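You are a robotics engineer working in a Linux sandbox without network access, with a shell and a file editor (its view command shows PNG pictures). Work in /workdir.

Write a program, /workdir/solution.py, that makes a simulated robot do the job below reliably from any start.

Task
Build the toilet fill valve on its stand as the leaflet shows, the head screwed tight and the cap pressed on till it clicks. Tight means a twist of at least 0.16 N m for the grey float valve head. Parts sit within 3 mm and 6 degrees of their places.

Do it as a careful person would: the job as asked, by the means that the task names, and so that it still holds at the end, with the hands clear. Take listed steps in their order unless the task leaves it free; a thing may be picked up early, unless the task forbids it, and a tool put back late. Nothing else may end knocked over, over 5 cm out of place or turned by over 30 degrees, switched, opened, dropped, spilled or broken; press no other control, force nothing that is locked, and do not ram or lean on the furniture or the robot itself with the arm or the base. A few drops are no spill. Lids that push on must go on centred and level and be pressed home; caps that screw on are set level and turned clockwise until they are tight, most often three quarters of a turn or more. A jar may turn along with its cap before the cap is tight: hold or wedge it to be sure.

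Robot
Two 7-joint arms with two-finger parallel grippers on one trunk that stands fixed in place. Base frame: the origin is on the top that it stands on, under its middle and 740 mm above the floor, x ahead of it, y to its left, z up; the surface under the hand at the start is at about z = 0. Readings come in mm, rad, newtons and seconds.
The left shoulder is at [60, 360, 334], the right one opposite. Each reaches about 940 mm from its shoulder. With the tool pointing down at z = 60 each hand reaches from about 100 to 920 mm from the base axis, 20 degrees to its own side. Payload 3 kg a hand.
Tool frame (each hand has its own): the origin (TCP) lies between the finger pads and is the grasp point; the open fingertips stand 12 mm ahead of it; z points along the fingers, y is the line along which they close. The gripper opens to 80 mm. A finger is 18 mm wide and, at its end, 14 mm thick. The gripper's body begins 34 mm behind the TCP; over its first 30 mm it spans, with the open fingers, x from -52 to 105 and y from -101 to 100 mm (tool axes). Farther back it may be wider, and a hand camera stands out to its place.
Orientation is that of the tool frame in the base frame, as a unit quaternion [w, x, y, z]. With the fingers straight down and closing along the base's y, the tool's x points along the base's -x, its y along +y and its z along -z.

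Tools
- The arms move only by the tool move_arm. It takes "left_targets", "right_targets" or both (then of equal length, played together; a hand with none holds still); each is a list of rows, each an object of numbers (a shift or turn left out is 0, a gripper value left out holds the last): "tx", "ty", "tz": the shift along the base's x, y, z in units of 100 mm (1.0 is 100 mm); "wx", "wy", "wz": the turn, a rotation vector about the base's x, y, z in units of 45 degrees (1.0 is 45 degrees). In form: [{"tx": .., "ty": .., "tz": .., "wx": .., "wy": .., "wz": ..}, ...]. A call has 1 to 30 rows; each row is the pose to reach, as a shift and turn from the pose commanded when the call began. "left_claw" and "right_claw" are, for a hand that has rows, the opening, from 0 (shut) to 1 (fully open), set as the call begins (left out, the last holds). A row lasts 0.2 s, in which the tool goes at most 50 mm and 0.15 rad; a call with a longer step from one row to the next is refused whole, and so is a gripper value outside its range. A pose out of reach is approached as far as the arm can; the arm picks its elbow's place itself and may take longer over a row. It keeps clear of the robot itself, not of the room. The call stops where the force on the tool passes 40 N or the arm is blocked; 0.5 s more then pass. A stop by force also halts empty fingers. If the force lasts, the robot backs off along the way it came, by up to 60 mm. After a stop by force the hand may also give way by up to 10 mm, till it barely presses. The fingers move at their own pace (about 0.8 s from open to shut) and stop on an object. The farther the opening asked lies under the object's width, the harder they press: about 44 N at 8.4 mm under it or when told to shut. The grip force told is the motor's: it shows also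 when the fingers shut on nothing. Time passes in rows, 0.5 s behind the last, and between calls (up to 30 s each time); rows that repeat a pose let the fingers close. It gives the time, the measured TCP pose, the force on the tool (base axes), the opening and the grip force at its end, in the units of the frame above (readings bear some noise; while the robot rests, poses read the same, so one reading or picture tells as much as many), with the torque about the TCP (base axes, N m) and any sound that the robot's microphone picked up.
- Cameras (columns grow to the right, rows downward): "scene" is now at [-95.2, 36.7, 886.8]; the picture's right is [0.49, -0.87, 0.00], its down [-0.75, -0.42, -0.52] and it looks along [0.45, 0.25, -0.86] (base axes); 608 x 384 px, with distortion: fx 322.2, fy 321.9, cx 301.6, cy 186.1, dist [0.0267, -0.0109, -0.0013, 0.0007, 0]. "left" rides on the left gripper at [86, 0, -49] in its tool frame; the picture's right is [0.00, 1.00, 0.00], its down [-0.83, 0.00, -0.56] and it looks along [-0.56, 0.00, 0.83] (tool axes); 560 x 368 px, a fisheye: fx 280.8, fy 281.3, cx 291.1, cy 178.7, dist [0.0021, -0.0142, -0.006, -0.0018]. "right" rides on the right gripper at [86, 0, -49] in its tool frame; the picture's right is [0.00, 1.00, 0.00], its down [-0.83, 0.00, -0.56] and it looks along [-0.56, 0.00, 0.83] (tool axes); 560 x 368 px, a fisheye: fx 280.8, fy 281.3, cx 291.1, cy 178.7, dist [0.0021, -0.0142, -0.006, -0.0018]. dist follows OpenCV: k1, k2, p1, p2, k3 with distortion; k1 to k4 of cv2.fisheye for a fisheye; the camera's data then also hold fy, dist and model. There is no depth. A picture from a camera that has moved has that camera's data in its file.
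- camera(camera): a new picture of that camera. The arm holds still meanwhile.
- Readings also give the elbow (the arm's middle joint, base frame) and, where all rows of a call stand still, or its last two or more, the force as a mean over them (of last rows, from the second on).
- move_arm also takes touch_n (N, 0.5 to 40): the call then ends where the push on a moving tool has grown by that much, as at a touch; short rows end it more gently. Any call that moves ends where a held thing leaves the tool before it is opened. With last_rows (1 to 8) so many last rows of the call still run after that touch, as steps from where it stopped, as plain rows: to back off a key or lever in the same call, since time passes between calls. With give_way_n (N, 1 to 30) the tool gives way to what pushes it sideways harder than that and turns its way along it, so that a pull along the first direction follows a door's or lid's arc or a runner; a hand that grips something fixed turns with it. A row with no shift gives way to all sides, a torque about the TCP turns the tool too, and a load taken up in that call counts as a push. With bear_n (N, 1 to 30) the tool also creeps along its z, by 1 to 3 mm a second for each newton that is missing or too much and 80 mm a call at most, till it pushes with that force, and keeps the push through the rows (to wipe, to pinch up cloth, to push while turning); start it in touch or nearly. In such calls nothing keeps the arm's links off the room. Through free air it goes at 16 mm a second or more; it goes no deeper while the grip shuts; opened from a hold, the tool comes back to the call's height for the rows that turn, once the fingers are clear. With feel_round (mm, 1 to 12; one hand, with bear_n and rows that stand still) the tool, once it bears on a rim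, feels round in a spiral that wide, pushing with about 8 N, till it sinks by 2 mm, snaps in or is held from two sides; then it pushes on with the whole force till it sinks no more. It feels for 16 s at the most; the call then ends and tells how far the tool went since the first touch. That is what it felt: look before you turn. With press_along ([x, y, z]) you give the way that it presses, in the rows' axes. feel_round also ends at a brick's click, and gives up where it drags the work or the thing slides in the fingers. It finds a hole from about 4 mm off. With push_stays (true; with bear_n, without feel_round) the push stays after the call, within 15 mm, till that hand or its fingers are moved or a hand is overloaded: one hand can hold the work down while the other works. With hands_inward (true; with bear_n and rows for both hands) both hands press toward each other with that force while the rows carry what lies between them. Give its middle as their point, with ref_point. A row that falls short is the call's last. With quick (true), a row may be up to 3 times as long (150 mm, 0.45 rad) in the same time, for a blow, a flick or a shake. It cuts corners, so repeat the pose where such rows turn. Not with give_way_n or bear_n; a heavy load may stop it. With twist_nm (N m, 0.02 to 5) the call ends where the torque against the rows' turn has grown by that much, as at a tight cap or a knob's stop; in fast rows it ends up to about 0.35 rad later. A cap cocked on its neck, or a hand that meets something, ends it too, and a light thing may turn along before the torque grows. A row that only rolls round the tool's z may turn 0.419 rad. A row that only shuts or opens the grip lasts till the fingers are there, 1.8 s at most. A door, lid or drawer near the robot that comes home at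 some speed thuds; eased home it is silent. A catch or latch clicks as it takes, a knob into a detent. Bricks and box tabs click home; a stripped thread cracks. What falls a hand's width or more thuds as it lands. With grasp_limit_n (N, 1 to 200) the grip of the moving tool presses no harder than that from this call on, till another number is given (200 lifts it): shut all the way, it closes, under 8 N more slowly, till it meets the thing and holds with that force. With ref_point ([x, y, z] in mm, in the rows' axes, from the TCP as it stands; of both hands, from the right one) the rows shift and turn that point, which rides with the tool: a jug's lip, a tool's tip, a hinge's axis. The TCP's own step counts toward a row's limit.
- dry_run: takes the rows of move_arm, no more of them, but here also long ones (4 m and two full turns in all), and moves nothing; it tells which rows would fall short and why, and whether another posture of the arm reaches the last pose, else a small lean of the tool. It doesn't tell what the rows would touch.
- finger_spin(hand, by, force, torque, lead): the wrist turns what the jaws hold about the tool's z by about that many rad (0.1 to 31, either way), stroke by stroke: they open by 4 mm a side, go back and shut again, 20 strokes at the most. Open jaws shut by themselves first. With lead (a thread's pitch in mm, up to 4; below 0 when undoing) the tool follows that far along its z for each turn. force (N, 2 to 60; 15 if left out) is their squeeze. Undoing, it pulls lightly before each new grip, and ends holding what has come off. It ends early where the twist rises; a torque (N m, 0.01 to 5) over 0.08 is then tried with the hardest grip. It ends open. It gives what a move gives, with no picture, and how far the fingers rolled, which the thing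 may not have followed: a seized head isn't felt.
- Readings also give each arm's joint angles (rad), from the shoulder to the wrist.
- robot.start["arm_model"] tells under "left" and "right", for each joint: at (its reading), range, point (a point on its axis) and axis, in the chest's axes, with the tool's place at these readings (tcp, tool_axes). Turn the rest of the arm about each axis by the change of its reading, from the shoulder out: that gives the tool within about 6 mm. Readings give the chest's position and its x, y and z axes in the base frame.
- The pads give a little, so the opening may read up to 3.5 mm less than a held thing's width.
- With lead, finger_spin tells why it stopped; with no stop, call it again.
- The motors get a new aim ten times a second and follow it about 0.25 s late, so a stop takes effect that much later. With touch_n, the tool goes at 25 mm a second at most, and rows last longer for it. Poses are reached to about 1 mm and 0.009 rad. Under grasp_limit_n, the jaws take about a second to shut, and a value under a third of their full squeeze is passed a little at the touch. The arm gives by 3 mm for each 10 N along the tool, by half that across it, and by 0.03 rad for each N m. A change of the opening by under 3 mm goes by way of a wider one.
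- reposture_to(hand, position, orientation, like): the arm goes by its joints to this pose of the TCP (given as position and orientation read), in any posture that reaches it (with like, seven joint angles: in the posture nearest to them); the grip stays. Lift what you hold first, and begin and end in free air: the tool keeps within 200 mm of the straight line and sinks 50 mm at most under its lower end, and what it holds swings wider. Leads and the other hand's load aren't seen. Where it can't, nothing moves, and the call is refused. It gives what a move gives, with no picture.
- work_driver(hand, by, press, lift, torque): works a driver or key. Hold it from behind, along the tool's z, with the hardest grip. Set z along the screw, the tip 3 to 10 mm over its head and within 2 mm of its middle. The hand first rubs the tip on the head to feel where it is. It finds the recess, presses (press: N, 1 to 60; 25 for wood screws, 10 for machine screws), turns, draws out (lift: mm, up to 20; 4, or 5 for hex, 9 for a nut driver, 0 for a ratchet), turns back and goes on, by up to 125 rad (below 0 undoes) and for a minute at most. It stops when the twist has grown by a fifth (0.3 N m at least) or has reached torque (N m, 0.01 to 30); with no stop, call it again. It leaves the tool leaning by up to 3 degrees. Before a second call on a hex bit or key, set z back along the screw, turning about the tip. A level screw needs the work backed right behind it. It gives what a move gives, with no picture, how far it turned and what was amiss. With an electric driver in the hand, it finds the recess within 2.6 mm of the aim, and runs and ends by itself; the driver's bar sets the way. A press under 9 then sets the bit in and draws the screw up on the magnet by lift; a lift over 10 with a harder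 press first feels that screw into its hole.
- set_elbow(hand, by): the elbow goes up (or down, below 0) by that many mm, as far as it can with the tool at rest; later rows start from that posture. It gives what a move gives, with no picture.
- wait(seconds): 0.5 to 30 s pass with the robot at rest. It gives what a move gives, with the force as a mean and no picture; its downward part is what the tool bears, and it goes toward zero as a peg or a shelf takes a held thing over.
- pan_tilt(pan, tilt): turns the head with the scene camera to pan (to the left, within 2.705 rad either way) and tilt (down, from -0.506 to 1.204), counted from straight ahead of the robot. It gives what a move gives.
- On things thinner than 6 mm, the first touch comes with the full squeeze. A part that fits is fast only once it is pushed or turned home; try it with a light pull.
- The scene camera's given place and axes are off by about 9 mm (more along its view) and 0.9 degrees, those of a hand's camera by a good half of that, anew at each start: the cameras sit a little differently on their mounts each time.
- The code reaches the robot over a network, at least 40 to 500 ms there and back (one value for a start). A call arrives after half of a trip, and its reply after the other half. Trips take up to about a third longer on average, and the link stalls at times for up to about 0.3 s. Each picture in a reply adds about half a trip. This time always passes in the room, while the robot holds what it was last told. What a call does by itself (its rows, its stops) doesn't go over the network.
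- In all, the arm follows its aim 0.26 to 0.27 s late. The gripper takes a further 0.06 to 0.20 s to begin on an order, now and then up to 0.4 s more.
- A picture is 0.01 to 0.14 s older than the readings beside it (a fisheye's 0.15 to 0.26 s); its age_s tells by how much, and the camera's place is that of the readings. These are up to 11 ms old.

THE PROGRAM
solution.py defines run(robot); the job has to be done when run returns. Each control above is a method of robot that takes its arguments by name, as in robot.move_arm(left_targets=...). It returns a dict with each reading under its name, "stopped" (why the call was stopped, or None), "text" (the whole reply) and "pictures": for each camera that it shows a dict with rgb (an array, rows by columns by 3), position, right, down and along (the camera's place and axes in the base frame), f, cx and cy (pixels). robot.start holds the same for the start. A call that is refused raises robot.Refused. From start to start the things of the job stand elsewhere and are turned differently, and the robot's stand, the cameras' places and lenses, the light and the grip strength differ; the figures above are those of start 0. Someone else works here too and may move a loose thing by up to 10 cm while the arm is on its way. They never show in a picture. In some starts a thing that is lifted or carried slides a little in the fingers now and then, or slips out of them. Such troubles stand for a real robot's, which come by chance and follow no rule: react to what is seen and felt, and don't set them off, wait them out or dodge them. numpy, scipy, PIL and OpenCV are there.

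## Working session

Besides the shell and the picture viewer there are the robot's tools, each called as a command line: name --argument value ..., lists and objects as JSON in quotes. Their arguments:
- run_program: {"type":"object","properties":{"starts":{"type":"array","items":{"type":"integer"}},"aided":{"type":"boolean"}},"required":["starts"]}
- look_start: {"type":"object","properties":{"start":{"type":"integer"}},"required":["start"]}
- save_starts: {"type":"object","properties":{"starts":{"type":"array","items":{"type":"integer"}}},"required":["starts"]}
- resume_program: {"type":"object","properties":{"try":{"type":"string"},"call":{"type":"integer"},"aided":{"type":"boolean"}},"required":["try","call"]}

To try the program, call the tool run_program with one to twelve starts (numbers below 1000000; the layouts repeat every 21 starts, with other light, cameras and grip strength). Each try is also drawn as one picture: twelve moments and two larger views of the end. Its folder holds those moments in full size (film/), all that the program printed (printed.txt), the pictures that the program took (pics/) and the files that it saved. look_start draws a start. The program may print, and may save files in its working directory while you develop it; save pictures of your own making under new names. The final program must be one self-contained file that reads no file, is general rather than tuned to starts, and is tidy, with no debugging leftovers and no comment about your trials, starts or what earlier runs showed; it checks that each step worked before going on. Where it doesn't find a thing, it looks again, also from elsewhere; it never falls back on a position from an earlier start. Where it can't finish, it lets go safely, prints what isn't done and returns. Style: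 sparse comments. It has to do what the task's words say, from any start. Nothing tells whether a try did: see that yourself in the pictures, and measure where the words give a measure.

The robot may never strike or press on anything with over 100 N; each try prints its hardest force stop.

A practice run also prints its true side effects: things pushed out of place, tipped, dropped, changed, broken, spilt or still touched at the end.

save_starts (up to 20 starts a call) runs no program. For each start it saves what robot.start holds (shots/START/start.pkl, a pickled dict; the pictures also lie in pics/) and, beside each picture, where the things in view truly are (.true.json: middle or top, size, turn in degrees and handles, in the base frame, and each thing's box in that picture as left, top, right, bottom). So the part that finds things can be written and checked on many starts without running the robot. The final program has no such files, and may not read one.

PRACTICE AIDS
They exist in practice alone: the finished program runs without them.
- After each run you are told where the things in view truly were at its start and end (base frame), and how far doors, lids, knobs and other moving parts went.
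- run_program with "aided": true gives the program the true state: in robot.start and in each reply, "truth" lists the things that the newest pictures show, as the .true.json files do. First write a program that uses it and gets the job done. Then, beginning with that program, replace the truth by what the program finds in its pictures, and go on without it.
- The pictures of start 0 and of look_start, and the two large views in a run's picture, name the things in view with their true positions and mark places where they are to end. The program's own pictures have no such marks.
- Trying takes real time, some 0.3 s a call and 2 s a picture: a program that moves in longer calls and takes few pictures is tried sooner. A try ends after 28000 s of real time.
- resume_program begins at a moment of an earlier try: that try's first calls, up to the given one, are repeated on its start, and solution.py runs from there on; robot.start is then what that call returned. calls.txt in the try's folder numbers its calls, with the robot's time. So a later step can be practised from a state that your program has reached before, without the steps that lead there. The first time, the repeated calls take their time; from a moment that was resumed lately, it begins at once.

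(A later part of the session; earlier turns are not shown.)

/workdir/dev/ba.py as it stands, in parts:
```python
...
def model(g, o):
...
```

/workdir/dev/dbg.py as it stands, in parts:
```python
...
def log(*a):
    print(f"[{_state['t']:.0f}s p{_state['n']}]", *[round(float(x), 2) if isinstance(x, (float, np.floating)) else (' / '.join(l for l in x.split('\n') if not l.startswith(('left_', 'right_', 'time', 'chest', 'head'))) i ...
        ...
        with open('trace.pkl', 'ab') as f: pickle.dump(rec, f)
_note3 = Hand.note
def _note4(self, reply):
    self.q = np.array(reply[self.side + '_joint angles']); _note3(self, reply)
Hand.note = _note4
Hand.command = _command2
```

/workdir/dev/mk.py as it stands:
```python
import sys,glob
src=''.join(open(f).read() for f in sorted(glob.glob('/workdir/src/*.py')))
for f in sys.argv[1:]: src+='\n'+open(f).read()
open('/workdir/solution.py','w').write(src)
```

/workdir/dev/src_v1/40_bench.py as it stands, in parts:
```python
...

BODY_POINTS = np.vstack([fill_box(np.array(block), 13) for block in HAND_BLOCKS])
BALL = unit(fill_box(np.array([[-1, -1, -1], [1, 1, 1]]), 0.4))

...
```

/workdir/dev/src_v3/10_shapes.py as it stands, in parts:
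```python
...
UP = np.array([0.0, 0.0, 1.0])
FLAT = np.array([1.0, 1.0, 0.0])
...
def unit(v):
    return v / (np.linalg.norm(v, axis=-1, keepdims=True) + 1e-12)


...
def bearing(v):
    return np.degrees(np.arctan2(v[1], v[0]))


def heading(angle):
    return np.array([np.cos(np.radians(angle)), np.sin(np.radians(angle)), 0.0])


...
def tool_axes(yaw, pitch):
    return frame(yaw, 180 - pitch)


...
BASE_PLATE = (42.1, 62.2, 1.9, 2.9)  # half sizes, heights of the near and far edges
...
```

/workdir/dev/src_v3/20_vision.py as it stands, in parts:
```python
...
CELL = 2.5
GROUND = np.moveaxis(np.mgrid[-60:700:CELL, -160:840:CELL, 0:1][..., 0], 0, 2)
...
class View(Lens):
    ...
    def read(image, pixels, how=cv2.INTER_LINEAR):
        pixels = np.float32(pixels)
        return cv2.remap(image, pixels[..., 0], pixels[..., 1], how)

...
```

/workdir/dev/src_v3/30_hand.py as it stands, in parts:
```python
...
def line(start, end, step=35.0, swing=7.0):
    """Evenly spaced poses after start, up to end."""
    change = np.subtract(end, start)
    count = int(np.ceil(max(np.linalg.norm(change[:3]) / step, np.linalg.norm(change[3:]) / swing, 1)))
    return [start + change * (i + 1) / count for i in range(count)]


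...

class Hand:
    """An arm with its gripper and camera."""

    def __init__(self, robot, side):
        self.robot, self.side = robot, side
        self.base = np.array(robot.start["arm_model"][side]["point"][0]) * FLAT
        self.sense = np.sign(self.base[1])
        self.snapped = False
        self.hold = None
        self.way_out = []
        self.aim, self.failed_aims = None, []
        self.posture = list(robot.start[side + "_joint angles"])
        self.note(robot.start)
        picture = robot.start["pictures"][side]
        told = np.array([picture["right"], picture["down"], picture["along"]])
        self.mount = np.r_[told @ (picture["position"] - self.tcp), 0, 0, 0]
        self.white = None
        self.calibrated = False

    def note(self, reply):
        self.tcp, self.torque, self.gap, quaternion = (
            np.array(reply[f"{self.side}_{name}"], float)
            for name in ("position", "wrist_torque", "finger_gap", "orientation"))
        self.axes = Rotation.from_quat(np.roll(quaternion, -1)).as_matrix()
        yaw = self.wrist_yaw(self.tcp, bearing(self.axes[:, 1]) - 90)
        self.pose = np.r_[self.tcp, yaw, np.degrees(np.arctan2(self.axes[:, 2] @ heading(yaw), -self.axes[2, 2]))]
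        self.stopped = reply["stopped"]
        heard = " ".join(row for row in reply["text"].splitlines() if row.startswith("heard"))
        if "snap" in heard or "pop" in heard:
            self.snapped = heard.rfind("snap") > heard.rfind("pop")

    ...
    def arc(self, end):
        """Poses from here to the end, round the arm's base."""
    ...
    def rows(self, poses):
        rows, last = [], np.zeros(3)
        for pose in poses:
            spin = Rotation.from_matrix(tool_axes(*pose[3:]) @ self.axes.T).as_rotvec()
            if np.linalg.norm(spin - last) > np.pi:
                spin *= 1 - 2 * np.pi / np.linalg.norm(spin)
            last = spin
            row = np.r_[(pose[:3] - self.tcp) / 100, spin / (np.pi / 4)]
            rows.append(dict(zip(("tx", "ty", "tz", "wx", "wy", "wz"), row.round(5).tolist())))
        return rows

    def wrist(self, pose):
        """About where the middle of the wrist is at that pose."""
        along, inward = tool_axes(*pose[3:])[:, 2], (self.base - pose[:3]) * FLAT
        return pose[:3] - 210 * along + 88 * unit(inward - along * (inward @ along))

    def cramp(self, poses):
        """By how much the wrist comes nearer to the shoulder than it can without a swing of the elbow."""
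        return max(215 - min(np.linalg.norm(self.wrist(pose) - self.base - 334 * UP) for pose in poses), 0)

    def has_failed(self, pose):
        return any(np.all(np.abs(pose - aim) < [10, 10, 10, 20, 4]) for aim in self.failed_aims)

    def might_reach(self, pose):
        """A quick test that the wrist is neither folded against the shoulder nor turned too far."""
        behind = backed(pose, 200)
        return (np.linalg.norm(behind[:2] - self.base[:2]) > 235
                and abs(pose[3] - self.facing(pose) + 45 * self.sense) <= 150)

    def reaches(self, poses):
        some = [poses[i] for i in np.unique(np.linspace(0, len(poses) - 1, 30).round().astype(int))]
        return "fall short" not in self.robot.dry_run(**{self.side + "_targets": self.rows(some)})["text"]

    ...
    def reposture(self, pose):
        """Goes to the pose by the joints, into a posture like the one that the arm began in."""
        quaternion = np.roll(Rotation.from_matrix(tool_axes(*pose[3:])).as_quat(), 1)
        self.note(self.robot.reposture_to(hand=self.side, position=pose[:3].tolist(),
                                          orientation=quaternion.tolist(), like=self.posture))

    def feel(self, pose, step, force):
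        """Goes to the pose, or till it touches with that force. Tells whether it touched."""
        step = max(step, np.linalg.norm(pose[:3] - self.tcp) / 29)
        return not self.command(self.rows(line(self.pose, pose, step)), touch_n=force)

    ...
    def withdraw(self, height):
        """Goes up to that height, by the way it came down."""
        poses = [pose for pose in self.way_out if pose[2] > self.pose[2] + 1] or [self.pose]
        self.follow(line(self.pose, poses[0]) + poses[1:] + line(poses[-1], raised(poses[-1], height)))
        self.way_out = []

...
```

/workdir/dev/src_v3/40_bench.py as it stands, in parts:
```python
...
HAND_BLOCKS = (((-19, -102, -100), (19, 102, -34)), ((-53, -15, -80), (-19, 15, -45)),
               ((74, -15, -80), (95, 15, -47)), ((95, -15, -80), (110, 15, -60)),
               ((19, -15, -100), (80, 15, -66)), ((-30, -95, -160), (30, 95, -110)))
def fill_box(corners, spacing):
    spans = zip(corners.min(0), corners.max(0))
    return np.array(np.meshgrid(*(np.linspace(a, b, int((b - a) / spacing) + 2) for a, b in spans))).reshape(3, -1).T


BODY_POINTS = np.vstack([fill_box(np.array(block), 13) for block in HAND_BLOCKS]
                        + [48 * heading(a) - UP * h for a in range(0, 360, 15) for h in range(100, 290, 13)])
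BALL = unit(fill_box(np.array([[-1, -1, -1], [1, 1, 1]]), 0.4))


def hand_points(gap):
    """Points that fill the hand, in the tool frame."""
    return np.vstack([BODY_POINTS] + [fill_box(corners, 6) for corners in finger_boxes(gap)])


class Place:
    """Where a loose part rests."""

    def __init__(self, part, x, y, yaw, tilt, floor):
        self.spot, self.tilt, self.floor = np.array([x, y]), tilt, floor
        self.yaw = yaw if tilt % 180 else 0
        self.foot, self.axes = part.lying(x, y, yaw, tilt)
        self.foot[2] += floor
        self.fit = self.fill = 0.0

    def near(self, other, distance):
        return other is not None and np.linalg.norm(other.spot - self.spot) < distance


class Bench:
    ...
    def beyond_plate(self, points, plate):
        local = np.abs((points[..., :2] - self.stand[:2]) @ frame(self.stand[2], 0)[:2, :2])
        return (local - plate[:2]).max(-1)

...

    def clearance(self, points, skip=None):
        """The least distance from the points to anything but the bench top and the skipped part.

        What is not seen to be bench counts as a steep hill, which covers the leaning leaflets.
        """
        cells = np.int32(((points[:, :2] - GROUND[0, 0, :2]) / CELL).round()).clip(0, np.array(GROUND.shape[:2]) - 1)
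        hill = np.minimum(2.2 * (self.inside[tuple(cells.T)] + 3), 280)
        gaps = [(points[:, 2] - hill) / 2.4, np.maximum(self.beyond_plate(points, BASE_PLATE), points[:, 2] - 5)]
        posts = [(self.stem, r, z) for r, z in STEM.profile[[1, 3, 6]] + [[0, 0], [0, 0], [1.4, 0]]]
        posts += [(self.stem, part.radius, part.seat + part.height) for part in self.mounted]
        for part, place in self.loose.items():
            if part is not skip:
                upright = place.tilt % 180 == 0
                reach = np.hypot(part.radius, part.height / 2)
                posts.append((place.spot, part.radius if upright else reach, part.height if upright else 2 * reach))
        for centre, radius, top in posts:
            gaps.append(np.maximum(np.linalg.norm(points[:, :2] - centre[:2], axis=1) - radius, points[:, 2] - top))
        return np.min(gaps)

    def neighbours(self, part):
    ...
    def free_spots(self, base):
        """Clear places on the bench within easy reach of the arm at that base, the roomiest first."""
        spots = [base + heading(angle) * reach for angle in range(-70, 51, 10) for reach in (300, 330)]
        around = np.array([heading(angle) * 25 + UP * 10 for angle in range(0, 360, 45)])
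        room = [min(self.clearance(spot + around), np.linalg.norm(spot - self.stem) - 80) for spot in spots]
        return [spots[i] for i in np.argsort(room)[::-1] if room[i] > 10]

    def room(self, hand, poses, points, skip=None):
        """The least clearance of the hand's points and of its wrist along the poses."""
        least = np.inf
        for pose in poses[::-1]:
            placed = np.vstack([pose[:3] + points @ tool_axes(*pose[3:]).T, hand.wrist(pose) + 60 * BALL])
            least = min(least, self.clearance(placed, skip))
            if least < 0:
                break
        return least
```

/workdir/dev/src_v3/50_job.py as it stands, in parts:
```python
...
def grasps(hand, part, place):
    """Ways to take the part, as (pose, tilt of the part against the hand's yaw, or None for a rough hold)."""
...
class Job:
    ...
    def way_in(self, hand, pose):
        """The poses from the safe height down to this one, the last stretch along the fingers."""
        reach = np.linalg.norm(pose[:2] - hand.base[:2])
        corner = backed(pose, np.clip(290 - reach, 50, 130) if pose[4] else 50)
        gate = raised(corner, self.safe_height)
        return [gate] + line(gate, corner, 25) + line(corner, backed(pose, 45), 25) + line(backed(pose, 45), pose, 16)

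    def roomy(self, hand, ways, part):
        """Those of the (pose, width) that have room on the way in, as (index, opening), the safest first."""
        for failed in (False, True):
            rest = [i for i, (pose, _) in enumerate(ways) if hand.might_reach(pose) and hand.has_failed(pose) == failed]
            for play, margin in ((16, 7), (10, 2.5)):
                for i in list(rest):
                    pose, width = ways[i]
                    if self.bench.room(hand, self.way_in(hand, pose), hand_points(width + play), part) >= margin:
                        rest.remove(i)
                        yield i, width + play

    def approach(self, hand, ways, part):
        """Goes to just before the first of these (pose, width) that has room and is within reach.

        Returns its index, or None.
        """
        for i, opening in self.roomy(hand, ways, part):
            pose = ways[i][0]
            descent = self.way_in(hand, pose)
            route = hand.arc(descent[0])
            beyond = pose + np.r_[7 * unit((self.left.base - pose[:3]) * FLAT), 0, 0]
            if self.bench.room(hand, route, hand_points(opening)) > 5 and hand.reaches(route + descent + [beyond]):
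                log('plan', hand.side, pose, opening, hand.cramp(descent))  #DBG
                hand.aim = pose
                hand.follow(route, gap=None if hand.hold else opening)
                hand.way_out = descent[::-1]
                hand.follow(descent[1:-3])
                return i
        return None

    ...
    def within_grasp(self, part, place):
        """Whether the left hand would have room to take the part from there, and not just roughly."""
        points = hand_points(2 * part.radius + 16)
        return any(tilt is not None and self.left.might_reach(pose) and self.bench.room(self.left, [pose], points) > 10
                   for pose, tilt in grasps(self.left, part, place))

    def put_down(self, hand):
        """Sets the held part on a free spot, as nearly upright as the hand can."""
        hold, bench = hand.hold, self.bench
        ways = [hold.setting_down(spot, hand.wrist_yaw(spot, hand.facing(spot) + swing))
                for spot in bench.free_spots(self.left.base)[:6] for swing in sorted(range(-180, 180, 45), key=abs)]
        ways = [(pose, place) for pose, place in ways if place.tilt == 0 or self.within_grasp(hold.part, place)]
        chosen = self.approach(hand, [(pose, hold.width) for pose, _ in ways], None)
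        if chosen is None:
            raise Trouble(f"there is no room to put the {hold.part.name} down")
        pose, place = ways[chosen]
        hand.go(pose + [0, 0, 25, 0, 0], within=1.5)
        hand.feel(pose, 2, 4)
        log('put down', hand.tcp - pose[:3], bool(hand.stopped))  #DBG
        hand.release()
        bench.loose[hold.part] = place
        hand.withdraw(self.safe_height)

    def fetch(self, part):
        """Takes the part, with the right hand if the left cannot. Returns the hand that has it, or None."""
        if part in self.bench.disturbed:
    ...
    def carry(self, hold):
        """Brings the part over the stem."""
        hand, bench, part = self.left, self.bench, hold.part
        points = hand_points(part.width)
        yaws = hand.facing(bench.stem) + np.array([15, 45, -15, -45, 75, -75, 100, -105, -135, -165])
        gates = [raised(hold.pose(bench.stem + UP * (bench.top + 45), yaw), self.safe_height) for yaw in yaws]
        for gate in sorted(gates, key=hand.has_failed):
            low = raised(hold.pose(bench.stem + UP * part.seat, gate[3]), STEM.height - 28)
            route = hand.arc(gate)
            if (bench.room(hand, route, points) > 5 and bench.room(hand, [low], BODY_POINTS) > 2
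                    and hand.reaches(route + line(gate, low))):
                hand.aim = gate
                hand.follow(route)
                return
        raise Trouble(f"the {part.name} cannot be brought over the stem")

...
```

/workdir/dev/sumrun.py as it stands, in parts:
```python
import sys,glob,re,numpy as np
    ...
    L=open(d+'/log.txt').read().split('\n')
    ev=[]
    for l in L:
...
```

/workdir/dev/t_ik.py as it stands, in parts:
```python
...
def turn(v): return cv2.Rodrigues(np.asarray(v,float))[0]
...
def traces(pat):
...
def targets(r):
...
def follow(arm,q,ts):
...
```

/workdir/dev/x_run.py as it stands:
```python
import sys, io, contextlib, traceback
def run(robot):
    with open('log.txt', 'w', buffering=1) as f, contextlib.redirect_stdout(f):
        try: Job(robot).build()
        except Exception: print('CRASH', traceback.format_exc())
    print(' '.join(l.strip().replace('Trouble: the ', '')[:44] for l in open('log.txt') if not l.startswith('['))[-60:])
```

View /workdir/start0/pics/000_scene.png

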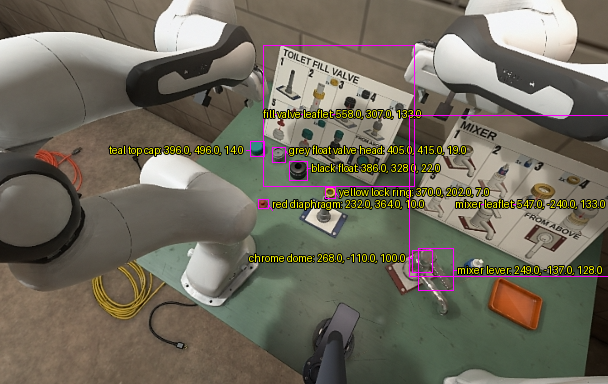

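```bash
cd /workdir; python3 - <<'E'
import re
def sub(f,a,b,n=1):
    s=open(f).read(); assert s.count(a)>=1,(f,a); assert n!=1 or s.count(a)==1,(f,a,s.count(a)); open(f,'w').write(s.replace(a,b))
H='src/30_hand.py'; B='src/40_bench.py'; J='src/50_job.py'
sub(H,'''class Hand:
    """An arm with its gripper and camera."""

    def __init__(self, robot, side):
        self.robot, self.side = robot, side
        self.base = np.array(robot.start["arm_model"][side]["point"][0]) * FLAT
        self.sense = np.sign(self.base[1])
''','''def damped(rates, miss):
    return rates.T @ np.linalg.solve(rates @ rates.T + 1e-4 * np.eye(6), miss)


class Arm:
    """An arm's joints, to foresee where its wrist and forearm will be."""

    BEHIND = np.array([[135], [190], [245]])  # balls along the tool's axis, from the TCP
    BESIDE = np.array([(0, 0), (80, 0), (75, 70), (75, 140), (30, 200), (0, 260)])  # inward and up from the wrist
    RADII = np.array([55, 55, 55, 60, 66, 48, 48, 60, 62])

    def __init__(self, model, chest):
        self.zero, self.limits = np.array(model["at"]), np.array(model["range"]).T
        self.points = np.vstack([model["point"], model["tcp"]]) + chest
        self.axes = np.vstack([model["axis"], model["tool_axes"]])
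        self.shoulder = self.points[0]

    def place(self, joints):
        """The joints' points and then the TCP; the joints' axes and then the tool's."""
        points, axes = self.points.copy(), self.axes.copy()
        for i in reversed(range(7)):
            spin = turn(axes[i] * (joints[i] - self.zero[i])).T
            points[i + 1:] = points[i] + (points[i + 1:] - points[i]) @ spin
            axes[i + 1:] = axes[i + 1:] @ spin
        return points, axes

    def solve(self, joints, pose):
        """The joint angles that reach a pose close by with the least change."""
        for _ in range(3):
            points, axes = self.place(joints)
            miss = np.append((pose[:3] - points[7]) / 1000, cv2.Rodrigues(tool_axes(*pose[3:]) @ axes[7:])[0])
            rates = np.c_[np.cross(axes[:7], points[7] - points[:7]) / 1000, axes[:7]].T
            wanted = joints + damped(rates, miss)
            allowed = wanted.clip(*self.limits)
            free = wanted == allowed
            forced = np.where(free, 0, allowed - joints)
            joints = (joints + forced + damped(rates * free, miss - rates @ forced)).clip(*self.limits)
        return joints

    def balls(self, joints, poses):
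        """The middles of the balls that make up wrist and forearm, for each pose of a path."""
        middles = []
        for pose in poses:
            joints = self.solve(joints, pose)
            points, axes = self.place(joints)
            inward_and_up = np.sign(self.shoulder[1]) * np.array([-axes[5], axes[4]])
            middles.append(np.vstack([points[7] - self.BEHIND * axes[9], points[5] + self.BESIDE @ inward_and_up]))
        return np.array(middles)


class Hand:
    """An arm with its gripper and camera."""

    def __init__(self, robot, side):
        self.robot, self.side = robot, side
        self.arm = Arm(robot.start["arm_model"][side], robot.start["chest position"])
        self.base = self.arm.shoulder * FLAT
        self.sense = np.sign(self.base[1])
''')
sub(H,'''        self.posture = list(robot.start[side + "_joint angles"])
''','')
sub(H,'like=self.posture))','like=self.arm.zero.tolist()))')
sub(H,'''        self.tcp, self.torque, self.gap, quaternion = (
            np.array(reply[f"{self.side}_{name}"], float)
            for name in ("position", "wrist_torque", "finger_gap", "orientation"))''','''        self.tcp, self.torque, self.gap, self.joints, quaternion = (
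            np.array(reply[f"{self.side}_{name}"], float)
            for name in ("position", "wrist_torque", "finger_gap", "joint angles", "orientation"))''')
sub(H,'''            row = np.r_[(pose[:3] - self.tcp) / 100, spin / (np.pi / 4)]
            rows.append(dict(zip(("tx", "ty", "tz", "wx", "wy", "wz"), row.round(5).tolist())))
        return rows
''','''            rows.append(np.r_[(pose[:3] - self.tcp) / 100, spin / (np.pi / 4)])
        extra = min(int(np.linalg.norm(rows[0][3:]) * 45 / 8), 5)  # a stop may have left the hand askew
        rows = [rows[0] * (i + 1) / (extra + 1) for i in range(extra)] + rows
        return [dict(zip(("tx", "ty", "tz", "wx", "wy", "wz"), row.round(5).tolist())) for row in rows]
''')
sub(H,'''    def wrist(self, pose):
        """About where the middle of the wrist is at that pose."""
        along, inward = tool_axes(*pose[3:])[:, 2], (self.base - pose[:3]) * FLAT
        return pose[:3] - 210 * along + 88 * unit(inward - along * (inward @ along))

    def cramp(self, poses):
        """By how much the wrist comes nearer to the shoulder than it can without a swing of the elbow."""
        return max(215 - min(np.linalg.norm(self.wrist(pose) - self.base - 334 * UP) for pose in poses), 0)
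''','''    def cramp(self, poses):
        """By how much the wrist comes nearer to the shoulder than it can without a swing of the elbow."""
        most = 0
        for pose in poses:
            along, inward = tool_axes(*pose[3:])[:, 2], (self.base - pose[:3]) * FLAT
            wrist = pose[:3] - 210 * along + 88 * unit(inward - along * (inward @ along))
            most = max(most, 215 - np.linalg.norm(wrist - self.arm.shoulder))
        return most
''')
sub(H,'len(poses) - 1, 30)','len(poses) - 1, 25)')
sub(H,'self.tcp) / 29)','self.tcp) / 24)')

sub(B,'''BODY_POINTS = np.vstack([fill_box(np.array(block), 13) for block in HAND_BLOCKS]
                        + [48 * heading(a) - UP * h for a in range(0, 360, 15) for h in range(100, 290, 13)])
BALL = unit(fill_box(np.array([[-1, -1, -1], [1, 1, 1]]), 0.4))
''','''BODY_POINTS = np.vstack([fill_box(np.array(block), 13) for block in HAND_BLOCKS])
''')
sub(B,'''class Place:
''','''def beyond_post(beside, above):
    """The distance from an upright thing, given how far a point is beside it and how far above its top."""
    return np.hypot(beside.clip(0), above.clip(0)) + np.maximum(beside, above).clip(None, 0)


class Place:
''')
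sub(B,'''    def clearance(self, points, skip=None):
        """The least distance from the points to anything but the bench top and the skipped part.

        What is not seen to be bench counts as a steep hill, which covers the leaning leaflets.
        """
        cells = np.int32(((points[:, :2] - GROUND[0, 0, :2]) / CELL).round()).clip(0, np.array(GROUND.shape[:2]) - 1)
        hill = np.minimum(2.2 * (self.inside[tuple(cells.T)] + 3), 280)
        gaps = [(points[:, 2] - hill) / 2.4, np.maximum(self.beyond_plate(points, BASE_PLATE), points[:, 2] - 5)]
''','''    def clearance(self, points, skip=None, wall=0):
        """The distance from each point to anything but the bench top and the skipped part.

        What is not seen to be bench counts as a steep hill, which covers the leaning leaflets,
        and as at least as high as the wall.
        """
        cells = np.int32(((points[..., :2] - GROUND[0, 0, :2]) / CELL).round()).clip(0, np.array(GROUND.shape[:2]) - 1)
        inside, z = self.inside[cells[..., 0], cells[..., 1]], points[..., 2]
        gaps = [np.maximum((z - 2.2 * (inside + 3)) / 2.4, z - 280), beyond_post(-inside, z - wall),
                beyond_post(self.beyond_plate(points, BASE_PLATE), z - 5)]
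''')
sub(B,'''            gaps.append(np.maximum(np.linalg.norm(points[:, :2] - centre[:2], axis=1) - radius, points[:, 2] - top))
        return np.min(gaps)
''','''            gaps.append(beyond_post(np.linalg.norm(points[..., :2] - centre[:2], axis=-1) - radius, z - top))
        return np.min(gaps, axis=0)
''')
sub(B,'min(self.clearance(spot + around), np','min(self.clearance(spot + around).min(), np')
sub(B,'''    def room(self, hand, poses, points, skip=None):
        """The least clearance of the hand's points and of its wrist along the poses."""
        least = np.inf
        for pose in poses[::-1]:
            placed = np.vstack([pose[:3] + points @ tool_axes(*pose[3:]).T, hand.wrist(pose) + 60 * BALL])
            least = min(least, self.clearance(placed, skip))
            if least < 0:
                break
        return least
''','''    def room(self, poses, points, skip=None):
        """The least clearance of the hand's points along the poses."""
        least = np.inf
        for pose in poses[::-1]:
            least = min(least, self.clearance(pose[:3] + points @ tool_axes(*pose[3:]).T, skip).min())
            if least < 0:
                break
        return least

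    def arm_room(self, hand, poses):
        """The least clearance of wrist and forearm along a path that begins where the hand is."""
        middles = hand.arm.balls(hand.joints, poses)
        return (np.minimum(self.clearance(middles, wall=170), middles[..., 2]) - Arm.RADII).min()
''')

sub(J,'''        for failed in (False, True):
            rest = [i for i, (pose, _) in enumerate(ways) if hand.might_reach(pose) and hand.has_failed(pose) == failed]
            for play, margin in ((16, 7), (10, 2.5)):
                for i in list(rest):
                    pose, width = ways[i]
                    if self.bench.room(hand, self.way_in(hand, pose), hand_points(width + play), part) >= margin:
''','''        doubts = {i: 2 * hand.has_failed(pose) + (hand.cramp(self.way_in(hand, pose)) > 30)
                  for i, (pose, _) in enumerate(ways) if hand.might_reach(pose)}
        for doubt in range(4):
            rest = [i for i in doubts if doubts[i] == doubt]
            for play, margin in ((16, 7), (10, 2.5)):
                for i in list(rest):
                    pose, width = ways[i]
                    if self.bench.room(self.way_in(hand, pose), hand_points(width + play), part) >= margin:
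''')
sub(J,'''    def approach(self, hand, ways, part):''','''    def passable(self, hand, poses):
        return self.bench.arm_room(hand, poses) > 8 and hand.reaches(poses)

    def go_over(self, hand, descent, width, gap=None):
        """Goes to where the descent begins, if the arm can do both. Tells whether it still can from there."""
        route = hand.arc(descent[0])
        if self.bench.room(route, hand_points(width)) < 5 or not self.passable(hand, route + descent):
            return False
        hand.follow(route, gap)
        log('over', hand.side, descent[-1], hand.cramp(descent), self.bench.arm_room(hand, descent))  #DBG
        return self.passable(hand, descent)

    def approach(self, hand, ways, part):''')
sub(J,'''            route = hand.arc(descent[0])
            beyond = pose + np.r_[7 * unit((self.left.base - pose[:3]) * FLAT), 0, 0]
            if self.bench.room(hand, route, hand_points(opening)) > 5 and hand.reaches(route + descent + [beyond]):
                log('plan', hand.side, pose, opening, hand.cramp(descent))  #DBG
                hand.aim = pose
                hand.follow(route, gap=None if hand.hold else opening)
                hand.way_out = descent[::-1]
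''','''            beyond = pose + np.r_[7 * unit((self.left.base - pose[:3]) * FLAT), 0, 0]
            hand.aim = pose
            if self.go_over(hand, descent + [beyond], opening, None if hand.hold else opening):
                log('plan', hand.side, pose, opening)  #DBG
                hand.way_out = descent[::-1]
''')
sub(J,'''        points = hand_points(2 * part.radius + 16)
        return any(tilt is not None and self.left.might_reach(pose) and self.bench.room(self.left, [pose], points) > 10
                   for pose, tilt in grasps(self.left, part, place))
''','''        hand, bench, points = self.left, self.bench, hand_points(2 * part.radius + 16)
        descents = (self.way_in(hand, pose) for pose, tilt in grasps(hand, part, place)
                    if tilt is not None and hand.might_reach(pose))
        return any(hand.cramp(descent) < 20 and bench.room(descent, points) > 10
                   and bench.arm_room(hand, hand.arc(descent[0]) + descent) > 20 for descent in descents)
''')
sub(J,'''        bench.loose[hold.part] = place
        hand.withdraw(self.safe_height)
''','''        bench.loose[hold.part] = place
        if hold.rough:
            hand.failed_aims.append(pose)
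        hand.withdraw(self.safe_height)
''')
sub(J,'''        points = hand_points(part.width)
        yaws =''','''        yaws =''')
sub(J,'''            route = hand.arc(gate)
            if (bench.room(hand, route, points) > 5 and bench.room(hand, [low], BODY_POINTS) > 2
                    and hand.reaches(route + line(gate, low))):
                hand.aim = gate
                hand.follow(route)
                return
''','''            hand.aim = gate
            if bench.room([low], BODY_POINTS) > 2 and self.go_over(hand, [gate] + line(gate, low), part.width):
                return
''')
sub('dev/dbg.py','''_note3 = Hand.note
def _note4(self, reply):
    self.q = np.array(reply[self.side + '_joint angles']); _note3(self, reply)
Hand.note = _note4
''','')
sub('dev/dbg.py','self.q,','self.joints,',2)
E
cd dev; cat > t_arm.py <<'E'
from lib import *
import t_ik, time
np.set_printoptions(suppress=True,precision=1,linewidth=200)
S=t_ik.S; arm=Arm(S['arm_model']['left'],S['chest position'])
def pose_of(p,R):
    yaw=bearing(R[:,1])-90
    return np.r_[p,yaw,np.degrees(np.arctan2(R[:,2]@heading(yaw),-R[2,2]))]
errs=[];t0=time.time();n=0
for r in t_ik.traces('../runs/028_start*/trace.pkl'):
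    if r['side']!='left': continue
    here=pose_of(r['tcp1'],r['R1'])
    if r['stopped'] and 'blocked' in r['stopped']:
        m=arm.balls(r['q1'],[here])[0]
        top=np.array([beyond_post(np.linalg.norm(m[:,:2]-[288,180],axis=1)-rad,m[:,2]-z)-Arm.RADII for rad,z in((11,125),(21.4,148.5))])
        print(int(r['t']),top.min(1),top.argmin(1))
    elif not r['opt'] and r['tcp1'][2]<130 and r['tcp'][2]>170:
        poses=[pose_of(*t) for t in t_ik.targets(r)]; n+=len(poses)
        if np.linalg.norm(poses[-1][:3]-r['tcp1'])<6:
            e=np.linalg.norm(arm.balls(r['q0'],poses)[-1]-arm.balls(r['q1'],[here])[0],axis=1); errs.append(e)
            if e[4]>15: print('  dev',int(r['t']),here,e)
print(len(errs),np.percentile(errs,[50,90,100],axis=0),(time.time()-t0)/n)
E
python3 t_arm.py
```

```text
108 [-14.7 -39.2] [4 4]
  dev 797 [314.1 517.7  79.2 -45.3  11.8] [  0.4   0.4   0.5 120.4 163.  185.5 213.3 212.6 230.3]
895 [ -0.  -18.3] [4 4]
  dev 943 [ 303.5  459.8   80.  -114.2   11.9] [ 1.1  1.2  1.2 24.5 32.8 50.8 70.6 79.6 91.8]
  dev 967 [305.6 450.5  63.3  20.7  -7.8] [ 2.6  2.8  2.9 10.6 16.3 17.9 20.2 19.2 20.3]
  dev 992 [ 304.3  458.2   80.7 -114.5   11.8] [  2.3   2.4   2.5  38.   50.9  80.2 112.7 128.9 149.9]
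  dev 1068 [ 303.9  458.8   78.7 -114.6   12. ] [  0.7   0.7   0.7  32.   43.5  75.1 111.  131.2 155.9]
  dev 78 [389.7 201.3  77.7 -10.3  12.4] [  1.7   1.9   2.2 160.5 215.7 239.1 271.1 276.6 307.8]
  dev 281 [ 302.5  559.5   71.5 -140.6   12.3] [  1.3   1.6   1.9  59.3  79.   94.4 114.2 126.4 146.6]
304 [190.5 178. ] [0 0]
503 [-15.1 -30.5] [6 6]
507 [-15.  -31.8] [6 6]
851 [22.5 -1.1] [4 4]
  dev 940 [ 313.2  388.1   77.6 -130.2   12.2] [ 2.   2.   2.1 19.4 26.2 37.5 50.  54.  60.8]
  dev 1027 [ 249.2  377.2   59.5 -135.1   33. ] [  1.    1.1   1.1  32.7  45.1  71.9 102.3 119.9 141.8]
106 [[  1.2   1.3   1.4   1.5   1.8   2.1   2.6   3.3   4. ]
 [  2.3   2.3   2.4   6.4   7.7  19.9  36.3  49.3  61.1]
 [  4.3   4.5   4.7 160.5 215.7 239.1 271.1 276.6 307.8]] 0.002819177530107707
```

```bash
cd /workdir; python3 dev/mk.py dev/dbg.py dev/x_spoil.py dev/x_run.py; python3 -c "import ast;ast.parse(open('solution.py').read())"
```

```text
(no output)
```

run_program --starts '[10,13,0,1,16]' --aided true

```text
start 10: the program ran to its end; ended at 1102 s after 662 calls; force stops 2, the hardest at 40 N; side effects: none; picture: runs/029_start10/film.png
truly, at the start (base frame, mm): yellow lock ring middle [226.0, 291.0, 7.0], turned -117.0 degrees; black float middle [389.0, 243.0, 22.0], turned -57.0 degrees; red diaphragm middle [227.0, 366.0, 10.0], turned -58.0 degrees; grey float valve head middle [398.0, 362.0, 19.0], turned -57.0 degrees; teal top cap middle [299.0, 450.0, 14.0], turned -82.0 degrees; fill valve leaflet middle [558.0, 350.0, 133.0], turned -91.0 degrees; mixer lever middle [249.0, -137.0, 128.0], turned -35.0 degrees; chrome dome middle [268.0, -110.0, 100.0], turned -35.0 degrees; mixer leaflet middle [547.0, -240.0, 133.0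], turned -90.0 degrees
truly, at the end (base frame, mm): yellow lock ring middle [288.0, 180.0, 47.0], turned -124.0 degrees; black float middle [287.0, 180.0, 76.0], turned -120.0 degrees; grey float valve head middle [288.0, 180.0, 130.0], turned -144.0 degrees; teal top cap middle [288.0, 180.0, 155.0], turned -164.0 degrees; mixer lever middle [249.0, -137.0, 128.0], turned -35.0 degrees; chrome dome middle [268.0, -110.0, 100.0], turned -35.0 degrees; mixer leaflet middle [547.0, -240.0, 133.0], turned -90.0 degrees; new cartridge middle [357.0, -246.0, 33.0], turned -35.0 degrees; scrap tray middle [318.0, -365.0, 13.0], turned -90.0 degrees
there is no room to put the top cap The fill valve is built.

start 13: the program ran to its end; ended at 985 s after 529 calls; force stops 0; side effects: none; picture: runs/029_start13/film.png
truly, at the start (base frame, mm): yellow lock ring middle [371.0, 252.0, 7.0], turned -87.0 degrees; black float middle [377.0, 336.0, 22.0], turned -93.0 degrees; red diaphragm middle [308.0, 382.0, 10.0], turned -120.0 degrees; grey float valve head middle [380.0, 455.0, 19.0], turned -91.0 degrees; teal top cap middle [231.0, 359.0, 14.0], turned -76.0 degrees; fill valve leaflet middle [541.0, 336.0, 133.0], turned -92.0 degrees; mixer leaflet middle [547.0, -240.0, 133.0], turned -90.0 degrees; mixer lever middle [249.0, -137.0, 128.0], turned -35.0 degrees; chrome dome middle [268.0, -110.0, 100.0], turned -35.0 degrees
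truly, at the end (base frame, mm): yellow lock ring middle [288.0, 180.0, 47.0], turned -79.0 degrees; black float middle [288.0, 180.0, 76.0], turned -116.0 degrees; grey float valve head middle [288.0, 180.0, 130.0], turned 167.0 degrees; teal top cap middle [288.0, 180.0, 155.0], turned -113.0 degrees; mixer lever middle [249.0, -137.0, 128.0], turned -35.0 degrees; chrome dome middle [268.0, -110.0, 100.0], turned -35.0 degrees; mixer leaflet middle [547.0, -240.0, 133.0], turned -90.0 degrees; new cartridge middle [357.0, -246.0, 33.0], turned -35.0 degrees; scrap tray middle [318.0, -365.0, 13.0], turned -90.0 degrees
there is no room to put the top cap The fill valve is built.

start 0: the program ran to its end; ended at 951 s after 484 calls; force stops 0; side effects: none; picture: runs/029_start0/film.png
truly, at the start (base frame, mm): yellow lock ring middle [370.0, 202.0, 7.0], turned -88.0 degrees; black float middle [386.0, 328.0, 22.0], turned -78.0 degrees; red diaphragm middle [232.0, 364.0, 10.0], turned -82.0 degrees; grey float valve head middle [405.0, 415.0, 19.0], turned -89.0 degrees; teal top cap middle [396.0, 496.0, 14.0], turned -81.0 degrees; fill valve leaflet middle [558.0, 307.0, 133.0], turned -89.0 degrees; mixer lever middle [249.0, -137.0, 128.0], turned -35.0 degrees; chrome dome middle [268.0, -110.0, 100.0], turned -35.0 degrees; mixer leaflet middle [547.0, -240.0, 133.0], turned -90.0 degrees
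truly, at the end (base frame, mm): yellow lock ring middle [288.0, 180.0, 47.0], turned -78.0 degrees; black float middle [288.0, 180.0, 76.0], turned -116.0 degrees; grey float valve head middle [288.0, 180.0, 130.0], turned -143.0 degrees; teal top cap middle [288.0, 180.0, 155.0], turned -131.0 degrees; mixer lever middle [249.0, -137.0, 128.0], turned -35.0 degrees; chrome dome middle [268.0, -110.0, 100.0], turned -35.0 degrees; mixer leaflet middle [547.0, -240.0, 133.0], turned -90.0 degrees; new cartridge middle [357.0, -246.0, 33.0], turned -35.0 degrees; scrap tray middle [318.0, -365.0, 13.0], turned -90.0 degrees
there is no room to put the top cap The fill valve is built.

start 1: the program ran to its end; ended at 884 s after 678 calls; force stops 0; side effects: none; picture: runs/029_start1/film.png
truly, at the start (base frame, mm): yellow lock ring middle [278.0, 323.0, 7.0], turned -95.0 degrees; black float middle [406.0, 278.0, 22.0], turned -103.0 degrees; red diaphragm middle [204.0, 274.0, 10.0], turned -65.0 degrees; grey float valve head middle [383.0, 367.0, 19.0], turned -71.0 degrees; teal top cap middle [296.0, 497.0, 14.0], turned -51.0 degrees; fill valve leaflet middle [565.0, 338.0, 133.0], turned -94.0 degrees; mixer leaflet middle [547.0, -240.0, 133.0], turned -90.0 degrees
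truly, at the end (base frame, mm): yellow lock ring middle [288.0, 180.0, 47.0], turned -101.0 degrees; black float middle [287.0, 180.0, 76.0], turned -102.0 degrees; grey float valve head middle [288.0, 180.0, 130.0], turned -59.0 degrees; teal top cap middle [288.0, 180.0, 155.0], turned -110.0 degrees; mixer lever middle [249.0, -137.0, 128.0], turned -35.0 degrees; chrome dome middle [268.0, -110.0, 100.0], turned -35.0 degrees; mixer leaflet middle [547.0, -240.0, 133.0], turned -90.0 degrees; new cartridge middle [357.0, -246.0, 33.0], turned -35.0 degrees; scrap tray middle [318.0, -365.0, 13.0], turned -90.0 degrees
there is no room to put the top cap The fill valve is built.

start 16: the program ran to its end; ended at 846 s after 529 calls; force stops 0; side effects: none; picture: runs/029_start16/film.png
truly, at the start (base frame, mm): yellow lock ring middle [201.0, 184.0, 7.0], turned -68.0 degrees; black float middle [377.0, 259.0, 22.0], turned -91.0 degrees; red diaphragm middle [286.0, 434.0, 10.0], turned -88.0 degrees; grey float valve head middle [372.0, 356.0, 19.0], turned -94.0 degrees; teal top cap middle [311.0, 516.0, 14.0], turned -61.0 degrees; fill valve leaflet middle [552.0, 331.0, 133.0], turned -97.0 degrees; mixer leaflet middle [547.0, -240.0, 133.0], turned -90.0 degrees; mixer lever middle [249.0, -137.0, 128.0], turned -35.0 degrees; chrome dome middle [268.0, -110.0, 100.0], turned -35.0 degrees
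truly, at the end (base frame, mm): yellow lock ring middle [288.0, 180.0, 47.0], turned 11.0 degrees; black float middle [288.0, 181.0, 76.0], turned -97.0 degrees; grey float valve head middle [288.0, 180.0, 130.0], turned -170.0 degrees; teal top cap middle [288.0, 180.0, 155.0], turned -110.0 degrees; mixer lever middle [249.0, -137.0, 128.0], turned -35.0 degrees; chrome dome middle [268.0, -110.0, 100.0], turned -35.0 degrees; mixer leaflet middle [547.0, -240.0, 133.0], turned -90.0 degrees; new cartridge middle [357.0, -246.0, 33.0], turned -35.0 degrees; scrap tray middle [318.0, -365.0, 13.0], turned -90.0 degrees
there is no room to put the top cap The fill valve is built.
```

```bash
cd /workdir; python3 dev/sumrun.py 029; grep -n -B6 -A3 "stopped on\|met some" runs/029_*/log.txt | cut -c5-250 | head -90
```

```text
029_start0 944s pecks5 # way lock ring | #lock ring 1 | !e is no room to put the float down. | #float 2 | ex0/0 | put | #valve head 1 | ex90/90 | put | ex0/0 | !e is no room to put the diaphragm dow | #diaphragm 1 | ex0/0 | !e is no room to put the top cap down. | #top cap 2 | ex0/0 | The fill valve is built.
029_start1 878s pecks5 !e is no room to put the lock ring dow | #lock ring 1 | slid [3.61 0. 0. ] | slid [-4.4 0.5 -2.06] | !float slipped out of the fingers. | #float 2 | ex0/0 | !float slipped out of the fingers. | ex0/0 | !valve head slipped out of the fingers | #valve head 1 | ex90/17 | !valve head is no longer where it was  | ex0/17 | # way diaphragm | #diaphragm 1 | R | R | put | !e is no room to put the top cap down. | #top cap 2 | ex0/0 | The fill valve is built.
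029_start10 1097s pecks5 !e is no room to put the lock ring dow | #lock ring 1 | ex0/0 | !left arm stopped on its way (out of r | ex0/0 | put | ex90/90 | put | #float 2 | ex90/90 | put | ex90/90 | put | ex0/0 | put | #valve head 1 | ex90/90 | put | ex0/0 | !diaphragm is no longer where it was s | #diaphragm 1 | ex0/0 | !e is no room to put the top cap down. | #top cap 2 | ex0/0 | The fill valve is built.
029_start13 977s pecks5 # way lock ring | #lock ring 1 | !lock ring is no longer where it was s | ex0/0 | !e is no room to put the float down. | #float 2 | ex0/0 | put | #valve head 1 | ex90/90 | put | ex0/0 | !e is no room to put the diaphragm dow | #diaphragm 1 | ex0/0 | !e is no room to put the top cap down. | #top cap 2 | ex0/0 | The fill valve is built.
029_start16 838s pecks5 # way lock ring | #lock ring 1 | # way float | #float 2 | put | #valve head 1 | ex90/90 | put | ex0/0 | !e is no room to put the diaphragm dow | #diaphragm 1 | !diaphragm is no longer where it was s | ex0/0 | slid [-1.06 0.67 2.77] | !e is no room to put the top cap down. | #top cap 2 | ex0/0 | The fill valve is built.
/029_start10/log.txt-16-[108s p10] plan left [274.18 326.56  35.     6.1  -16.  ] 80
/029_start10/log.txt-17-[113s p11] examine 2 (0, 0.56) (90, 0.17)
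/029_start10/log.txt-18-[113s p11] near [273.61 326.21] 0 0 0.56 0.86 [([273.0, 326.0, 7.0], 0)]
/029_start10/log.txt-19-[116s p11] over left [266.7  327.31  17.02  -9.01 -16.  ] 11.06 77.55
/029_start10/log.txt-20-[116s p11] plan left [273.61 326.21  17.02  -9.01 -16.  ] 49
/029_start10/log.txt-21-[118s p12] near [273.2  326.72] 0 0 0.59 0.91 [([273.0, 326.0, 7.0], 0)]
/029_start10/log.txt:22:Trouble: the left arm stopped on its way (out of reach).
/029_start10/log.txt-23-[120s p12] recover [285.3 323.2  56.8] [ 380.  -249.2  380.5]
/029_start10/log.txt-24-[138s p13] survey ('ring', [274.0, 327.0], 0, 0.59) ('loat', [390.0, 244.0], 0, 0.53) ('ragm', [228.0, 367.0], 0, 0.82) (' cap', [299.0, 451.0], 0, 0.72) ('head', [399.0, 364.0], 0, 0.42)
/029_start10/log.txt-25-[143s p13] over left [266.97 327.82  35.   -53.86 -16.  ] 27.0 59.09
```

```bash
cd /workdir; grep -n -B8 -A3 "no room" runs/029_start0/log.txt | cut -c1-200 | head -70; cd dev; python3 - <<'E'
import t_ik
for r in t_ik.traces('../runs/029_start10/trace.pkl'):
    if r['stopped'] and 'touch' not in r['stopped'] and 'twist' not in r['stopped']: print(int(r['t']),r['tcp1'],r['opt'],r['stopped'][:150])
E
```

```text
14-[81s p10] set on [-0.37 -0.09 80.5 ] [-0.8  2.   2.4]
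15-[97s p12] inspect lock ring [-0.22  0.21 -0.07  0.47  0.51] 0.71 0.8 [([288.0, 180.0, 47.0], 0)]
16-[103s p13] survey ('loat', [386.0, 327.0], 0, 0.51) ('ragm', [233.0, 364.0], 0, 0.81) (' cap', [395.0, 496.0], 0, 0.69) ('head', [404.0, 415.0], 0, 0.34)
17-[110s p13] over left [379.14 327.96  36.97 -65.71  33.  ] 12.41 38.93
18-[110s p13] plan left [386.1  327.27  36.97 -65.71  33.  ] 69
19-[112s p14] near [386.24 327.4 ] 0 0 0.45 0.65 [([386.0, 328.0, 22.0], 0)]
20-[121s p14] grip 53.0 [ 0.2  0.3 -0.1] [0.46 0.4  0.03] 0
21-[121s p15] in hand [ 1.58 -0.69 -0.61] 0.47 53.0 (array([ 0.3,  0.4, -0.1]), 0)
22:Trouble: there is no room to put the float down.
23-[127s p15] recover [375.8 351.6 186.7] [ 379.6 -250.5  379.4]
24-[159s p15] SPOILED float 2
25-[164s p16] survey ('loat', [375.0, 351.0], 180, 0.37) ('ragm', [232.0, 364.0], 0, 0.8) (' cap', [395.0, 496.0], 0, 0.71) ('head', [404.0, 415.0], 0, 0.31)
--
97-[626s p38] stroke [288.   180.4  137.8  -77.82   0.27] [-1.3 -0.3  0.1] [-0.04 -0.15  0.65] 42.8
98-[640s p40] inspect valve head [-0.48 -0.27 -0.27 -0.67 -0.01] 0.55 0.62 [([288.0, 180.0, 130.0], 0)]
99-[644s p41] survey ('ragm', [233.0, 364.0], 0, 0.79) (' cap', [395.0, 496.0], 0, 0.75)
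100-[650s p41] over left [ 225.65  363.95   22.47 -118.6    33.  ] 4.0 74.13
101-[650s p41] plan left [ 232.65  364.13   22.47 -118.6    33.  ] 27
102-[654s p42] near [231.97 363.29] 0 0 0.82 1.0 [([232.0, 364.0, 10.0], 0)]
103-[662s p42] grip 10.9 [ 0.  -0.4  1. ] [-0.37  0.11  0.53] 0
104-[662s p43] in hand [ 1.7  -0.97 -1.49] 0.71 10.9 (array([0.4, 0.5, 0.5]), 1)
105:Trouble: there is no room to put the diaphragm down.
106-[668s p43] recover [262.8 418.5 208.5] [ 379.8 -250.   379.5]
107-[706s p43] SPOILED diaphragm 1
108-[711s p44] survey ('ragm', [266.0, 419.0], 180, 0.91) (' cap', [395.0, 496.0], 0, 0.72)
--
124-[778s p49] set on [ -0.13  -0.32 142.7 ] [-1.4 -0.6  1.7]
125-[793s p51] inspect diaphragm [ 0.23 -0.29  0.02 -0.45 -0.85] 0.59 0.79 [([288.0, 180.0, 153.0], 0)]
126-[800s p52] survey (' cap', [395.0, 496.0], 0, 0.79)
127-[805s p52] over left [388.85 492.91  21.97 -37.99  33.  ] 0 32.92
128-[805s p52] plan left [395.34 495.53  21.97 -37.99  33.  ] 59
129-[808s p53] near [394.71 496.54] 0 0 0.69 1.0 [([396.0, 496.0, 14.0], 0)]
130-[817s p53] grip 42.8 [-0.5 -0.3 -0.1] [-0.11 -0.24  0.43] 0
131-[817s p54] in hand [-2.   -0.12 -0.07] 0.63 42.8 (array([ 0.4, -0.3,  0.3]), 0)
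132:Trouble: there is no room to put the top cap down.
133-[822s p54] recover [374.5 510.9 222.9] [ 380.  -249.8  380.4]
134-[860s p54] SPOILED top cap 2
135-[864s p55] survey (' cap', [375.0, 511.0], 0, 0.72)
53 [274.  327.3  18.9] {'touch_n': 5} stopped in row 24 (left hand): the force on the tool passed its limit at 40 N (the readings are from after the stop); the commanded pose is now the me
234 [175.7  72.6  27.7] {'touch_n': 4} stopped in row 13 (left hand): the force on the tool changed by as much as was asked; the commanded pose now lies on the row's line, as far along as t
306 [162.6  76.9  47.7] {'touch_n': 4} stopped in row 13 (left hand): the force on the tool changed by as much as was asked; the commanded pose now lies on the row's line, as far along as t
622 [162.3  77.3  22.1] {'touch_n': 4} stopped in row 13 (left hand): the force on the tool changed by as much as was asked; the commanded pose now lies on the row's line, as far along as t
695 [287.3 180.2 143.7] {'touch_n': 6} stopped in row 10 (left hand): the force on the tool changed by as much as was asked; the commanded pose now lies on the row's line, as far along as t
824 [288.2 179.5 137.6] {'bear_n': 3, 'twist_nm': 0.1} stopped in row 12 (left hand): the torque grew by the amount asked; the commanded pose is now the measured one
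938 [288.2 180.4 164.4] {'touch_n': 6} stopped in row 10 (left hand): the force on the tool changed by as much as was asked; the commanded pose now lies on the row's line, as far along as t
981 [296.7 478.   21.3] {'touch_n': 5} stopped in row 24 (left hand): the force on the tool passed its limit at 40 N (the readings are from after the stop); the commanded pose is now the me
1072 [287.9 179.6 167.1] {'touch_n': 6} stopped in row 7 (left hand): the force on the tool changed by as much as was asked; the commanded pose now lies on the row's line, as far along as th
1074 [286.9 180.  162.6] {'bear_n': 10, 'press_along': [0, 0, -1], 'feel_round': 4} stopped in row 5 (left hand): it sank and bears again, or is held from two sides; the commanded pose is now the measured one
```

```bash
cd /workdir; grep -n -A22 "SPOILED valve head" runs/029_start1/log.txt | cut -c1-220; grep -n -B8 "SPOILED valve head" runs/029_start1/log.txt | cut -c1-220
```

```text
77:[364s p35] SPOILED valve head 1
78-[367s p36] survey ('ragm', [205.0, 274.0], 0, 0.79) (' cap', [287.0, 501.0], 0, 0.7) ('head', [327.0, 485.0], 0, 0.42)
79-[378s p36] over left [320.97 482.48  35.   -49.84  12.  ] 15.38 74.72
80-[380s p36] over left [320.97 482.48  85.   -79.84  12.  ] 0 90.33
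81-[380s p36] plan left [327.3  485.46  85.   -79.84  12.  ] 80
82-[392s p37] over left [320.97 482.48  35.   130.16  12.  ] 0 20.89
83-[392s p37] plan left [327.3  485.46  35.   130.16  12.  ] 80
84-[396s p38] examine 2 (0, 0.23) (67, 0.24) (90, 0.26) (180, 0.19)
85-[396s p38] near [326.32 485.09] 272.0 90 0.26 0.47 [([325.0, 485.0, 22.0], 17)]
86-Trouble: the valve head is no longer where it was seen.
87-[396s p38] recover [333.8 477.5 184. ] [ 380.2 -250.   379.9]
88-[414s p39] survey ('ragm', [205.0, 274.0], 0, 0.83) (' cap', [287.0, 500.0], 180, 0.71) ('head', [327.0, 485.0], 0, 0.45)
89-[425s p39] over left [320.82 482.35  35.   -49.85  12.  ] 15.56 62.55
90-[425s p39] plan left [327.16 485.32  35.   -49.85  12.  ] 80
91-[436s p40] over left [320.82 482.35  85.   130.15  12.  ] 0 55.56
92-[436s p40] plan left [327.16 485.32  85.   130.15  12.  ] 80
93-[440s p41] examine 2 (0, 0.24) (67, 0.21) (90, 0.21) (180, 0.17)
94-[440s p41] near [327.29 484.58] 0 0 0.24 0.46 [([325.0, 485.0, 22.0], 17)]
95-[448s p41] over left [320.82 482.35  26.    10.15   0.  ] 7.82 32.33
96-[448s p41] plan left [327.16 485.32  26.    10.15   0.  ] 59
97-[450s p42] near [327.66 486.08] 0 0 0.28 0.46 [([325.0, 485.0, 22.0], 17)]
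98-[456s p42] grip 43.5 [-0.7  0.2  0.9] [-0.36  0.08 -0.1 ] 0
99-[456s p43] in hand [-1.29  1.53  1.07] 0.23 43.5 (array([-2.1,  0.5,  3.2]), 17)
69-[332s p33] survey ('ragm', [205.0, 274.0], 0, 0.79) (' cap', [297.0, 496.0], 0, 0.75) ('head', [385.0, 364.0], 0, 0.31)
70-[337s p33] over left [377.74 364.39  28.97 -74.19  33.  ] 0 35.87
71-[337s p33] plan left [384.74 364.49  28.97 -74.19  33.  ] 59
72-[339s p34] near [383.25 367.02] 0 0 0.4 0.74 [([383.0, 367.0, 19.0], 0)]
73-[345s p34] grip 42.9 [-0.1  0.2 -0.1] [-0.25 -0.12 -0.17] 0
74-[345s p35] in hand [ 2.03 -0.67 -2.49] 0.49 42.9 (array([ 0. , -0.9,  0.2]), 0)
75-Trouble: the valve head slipped out of the fingers.
76-[352s p35] recover [368.2 254.1 184.4] [ 379.9 -250.   380. ]
77:[364s p35] SPOILED valve head 1
```

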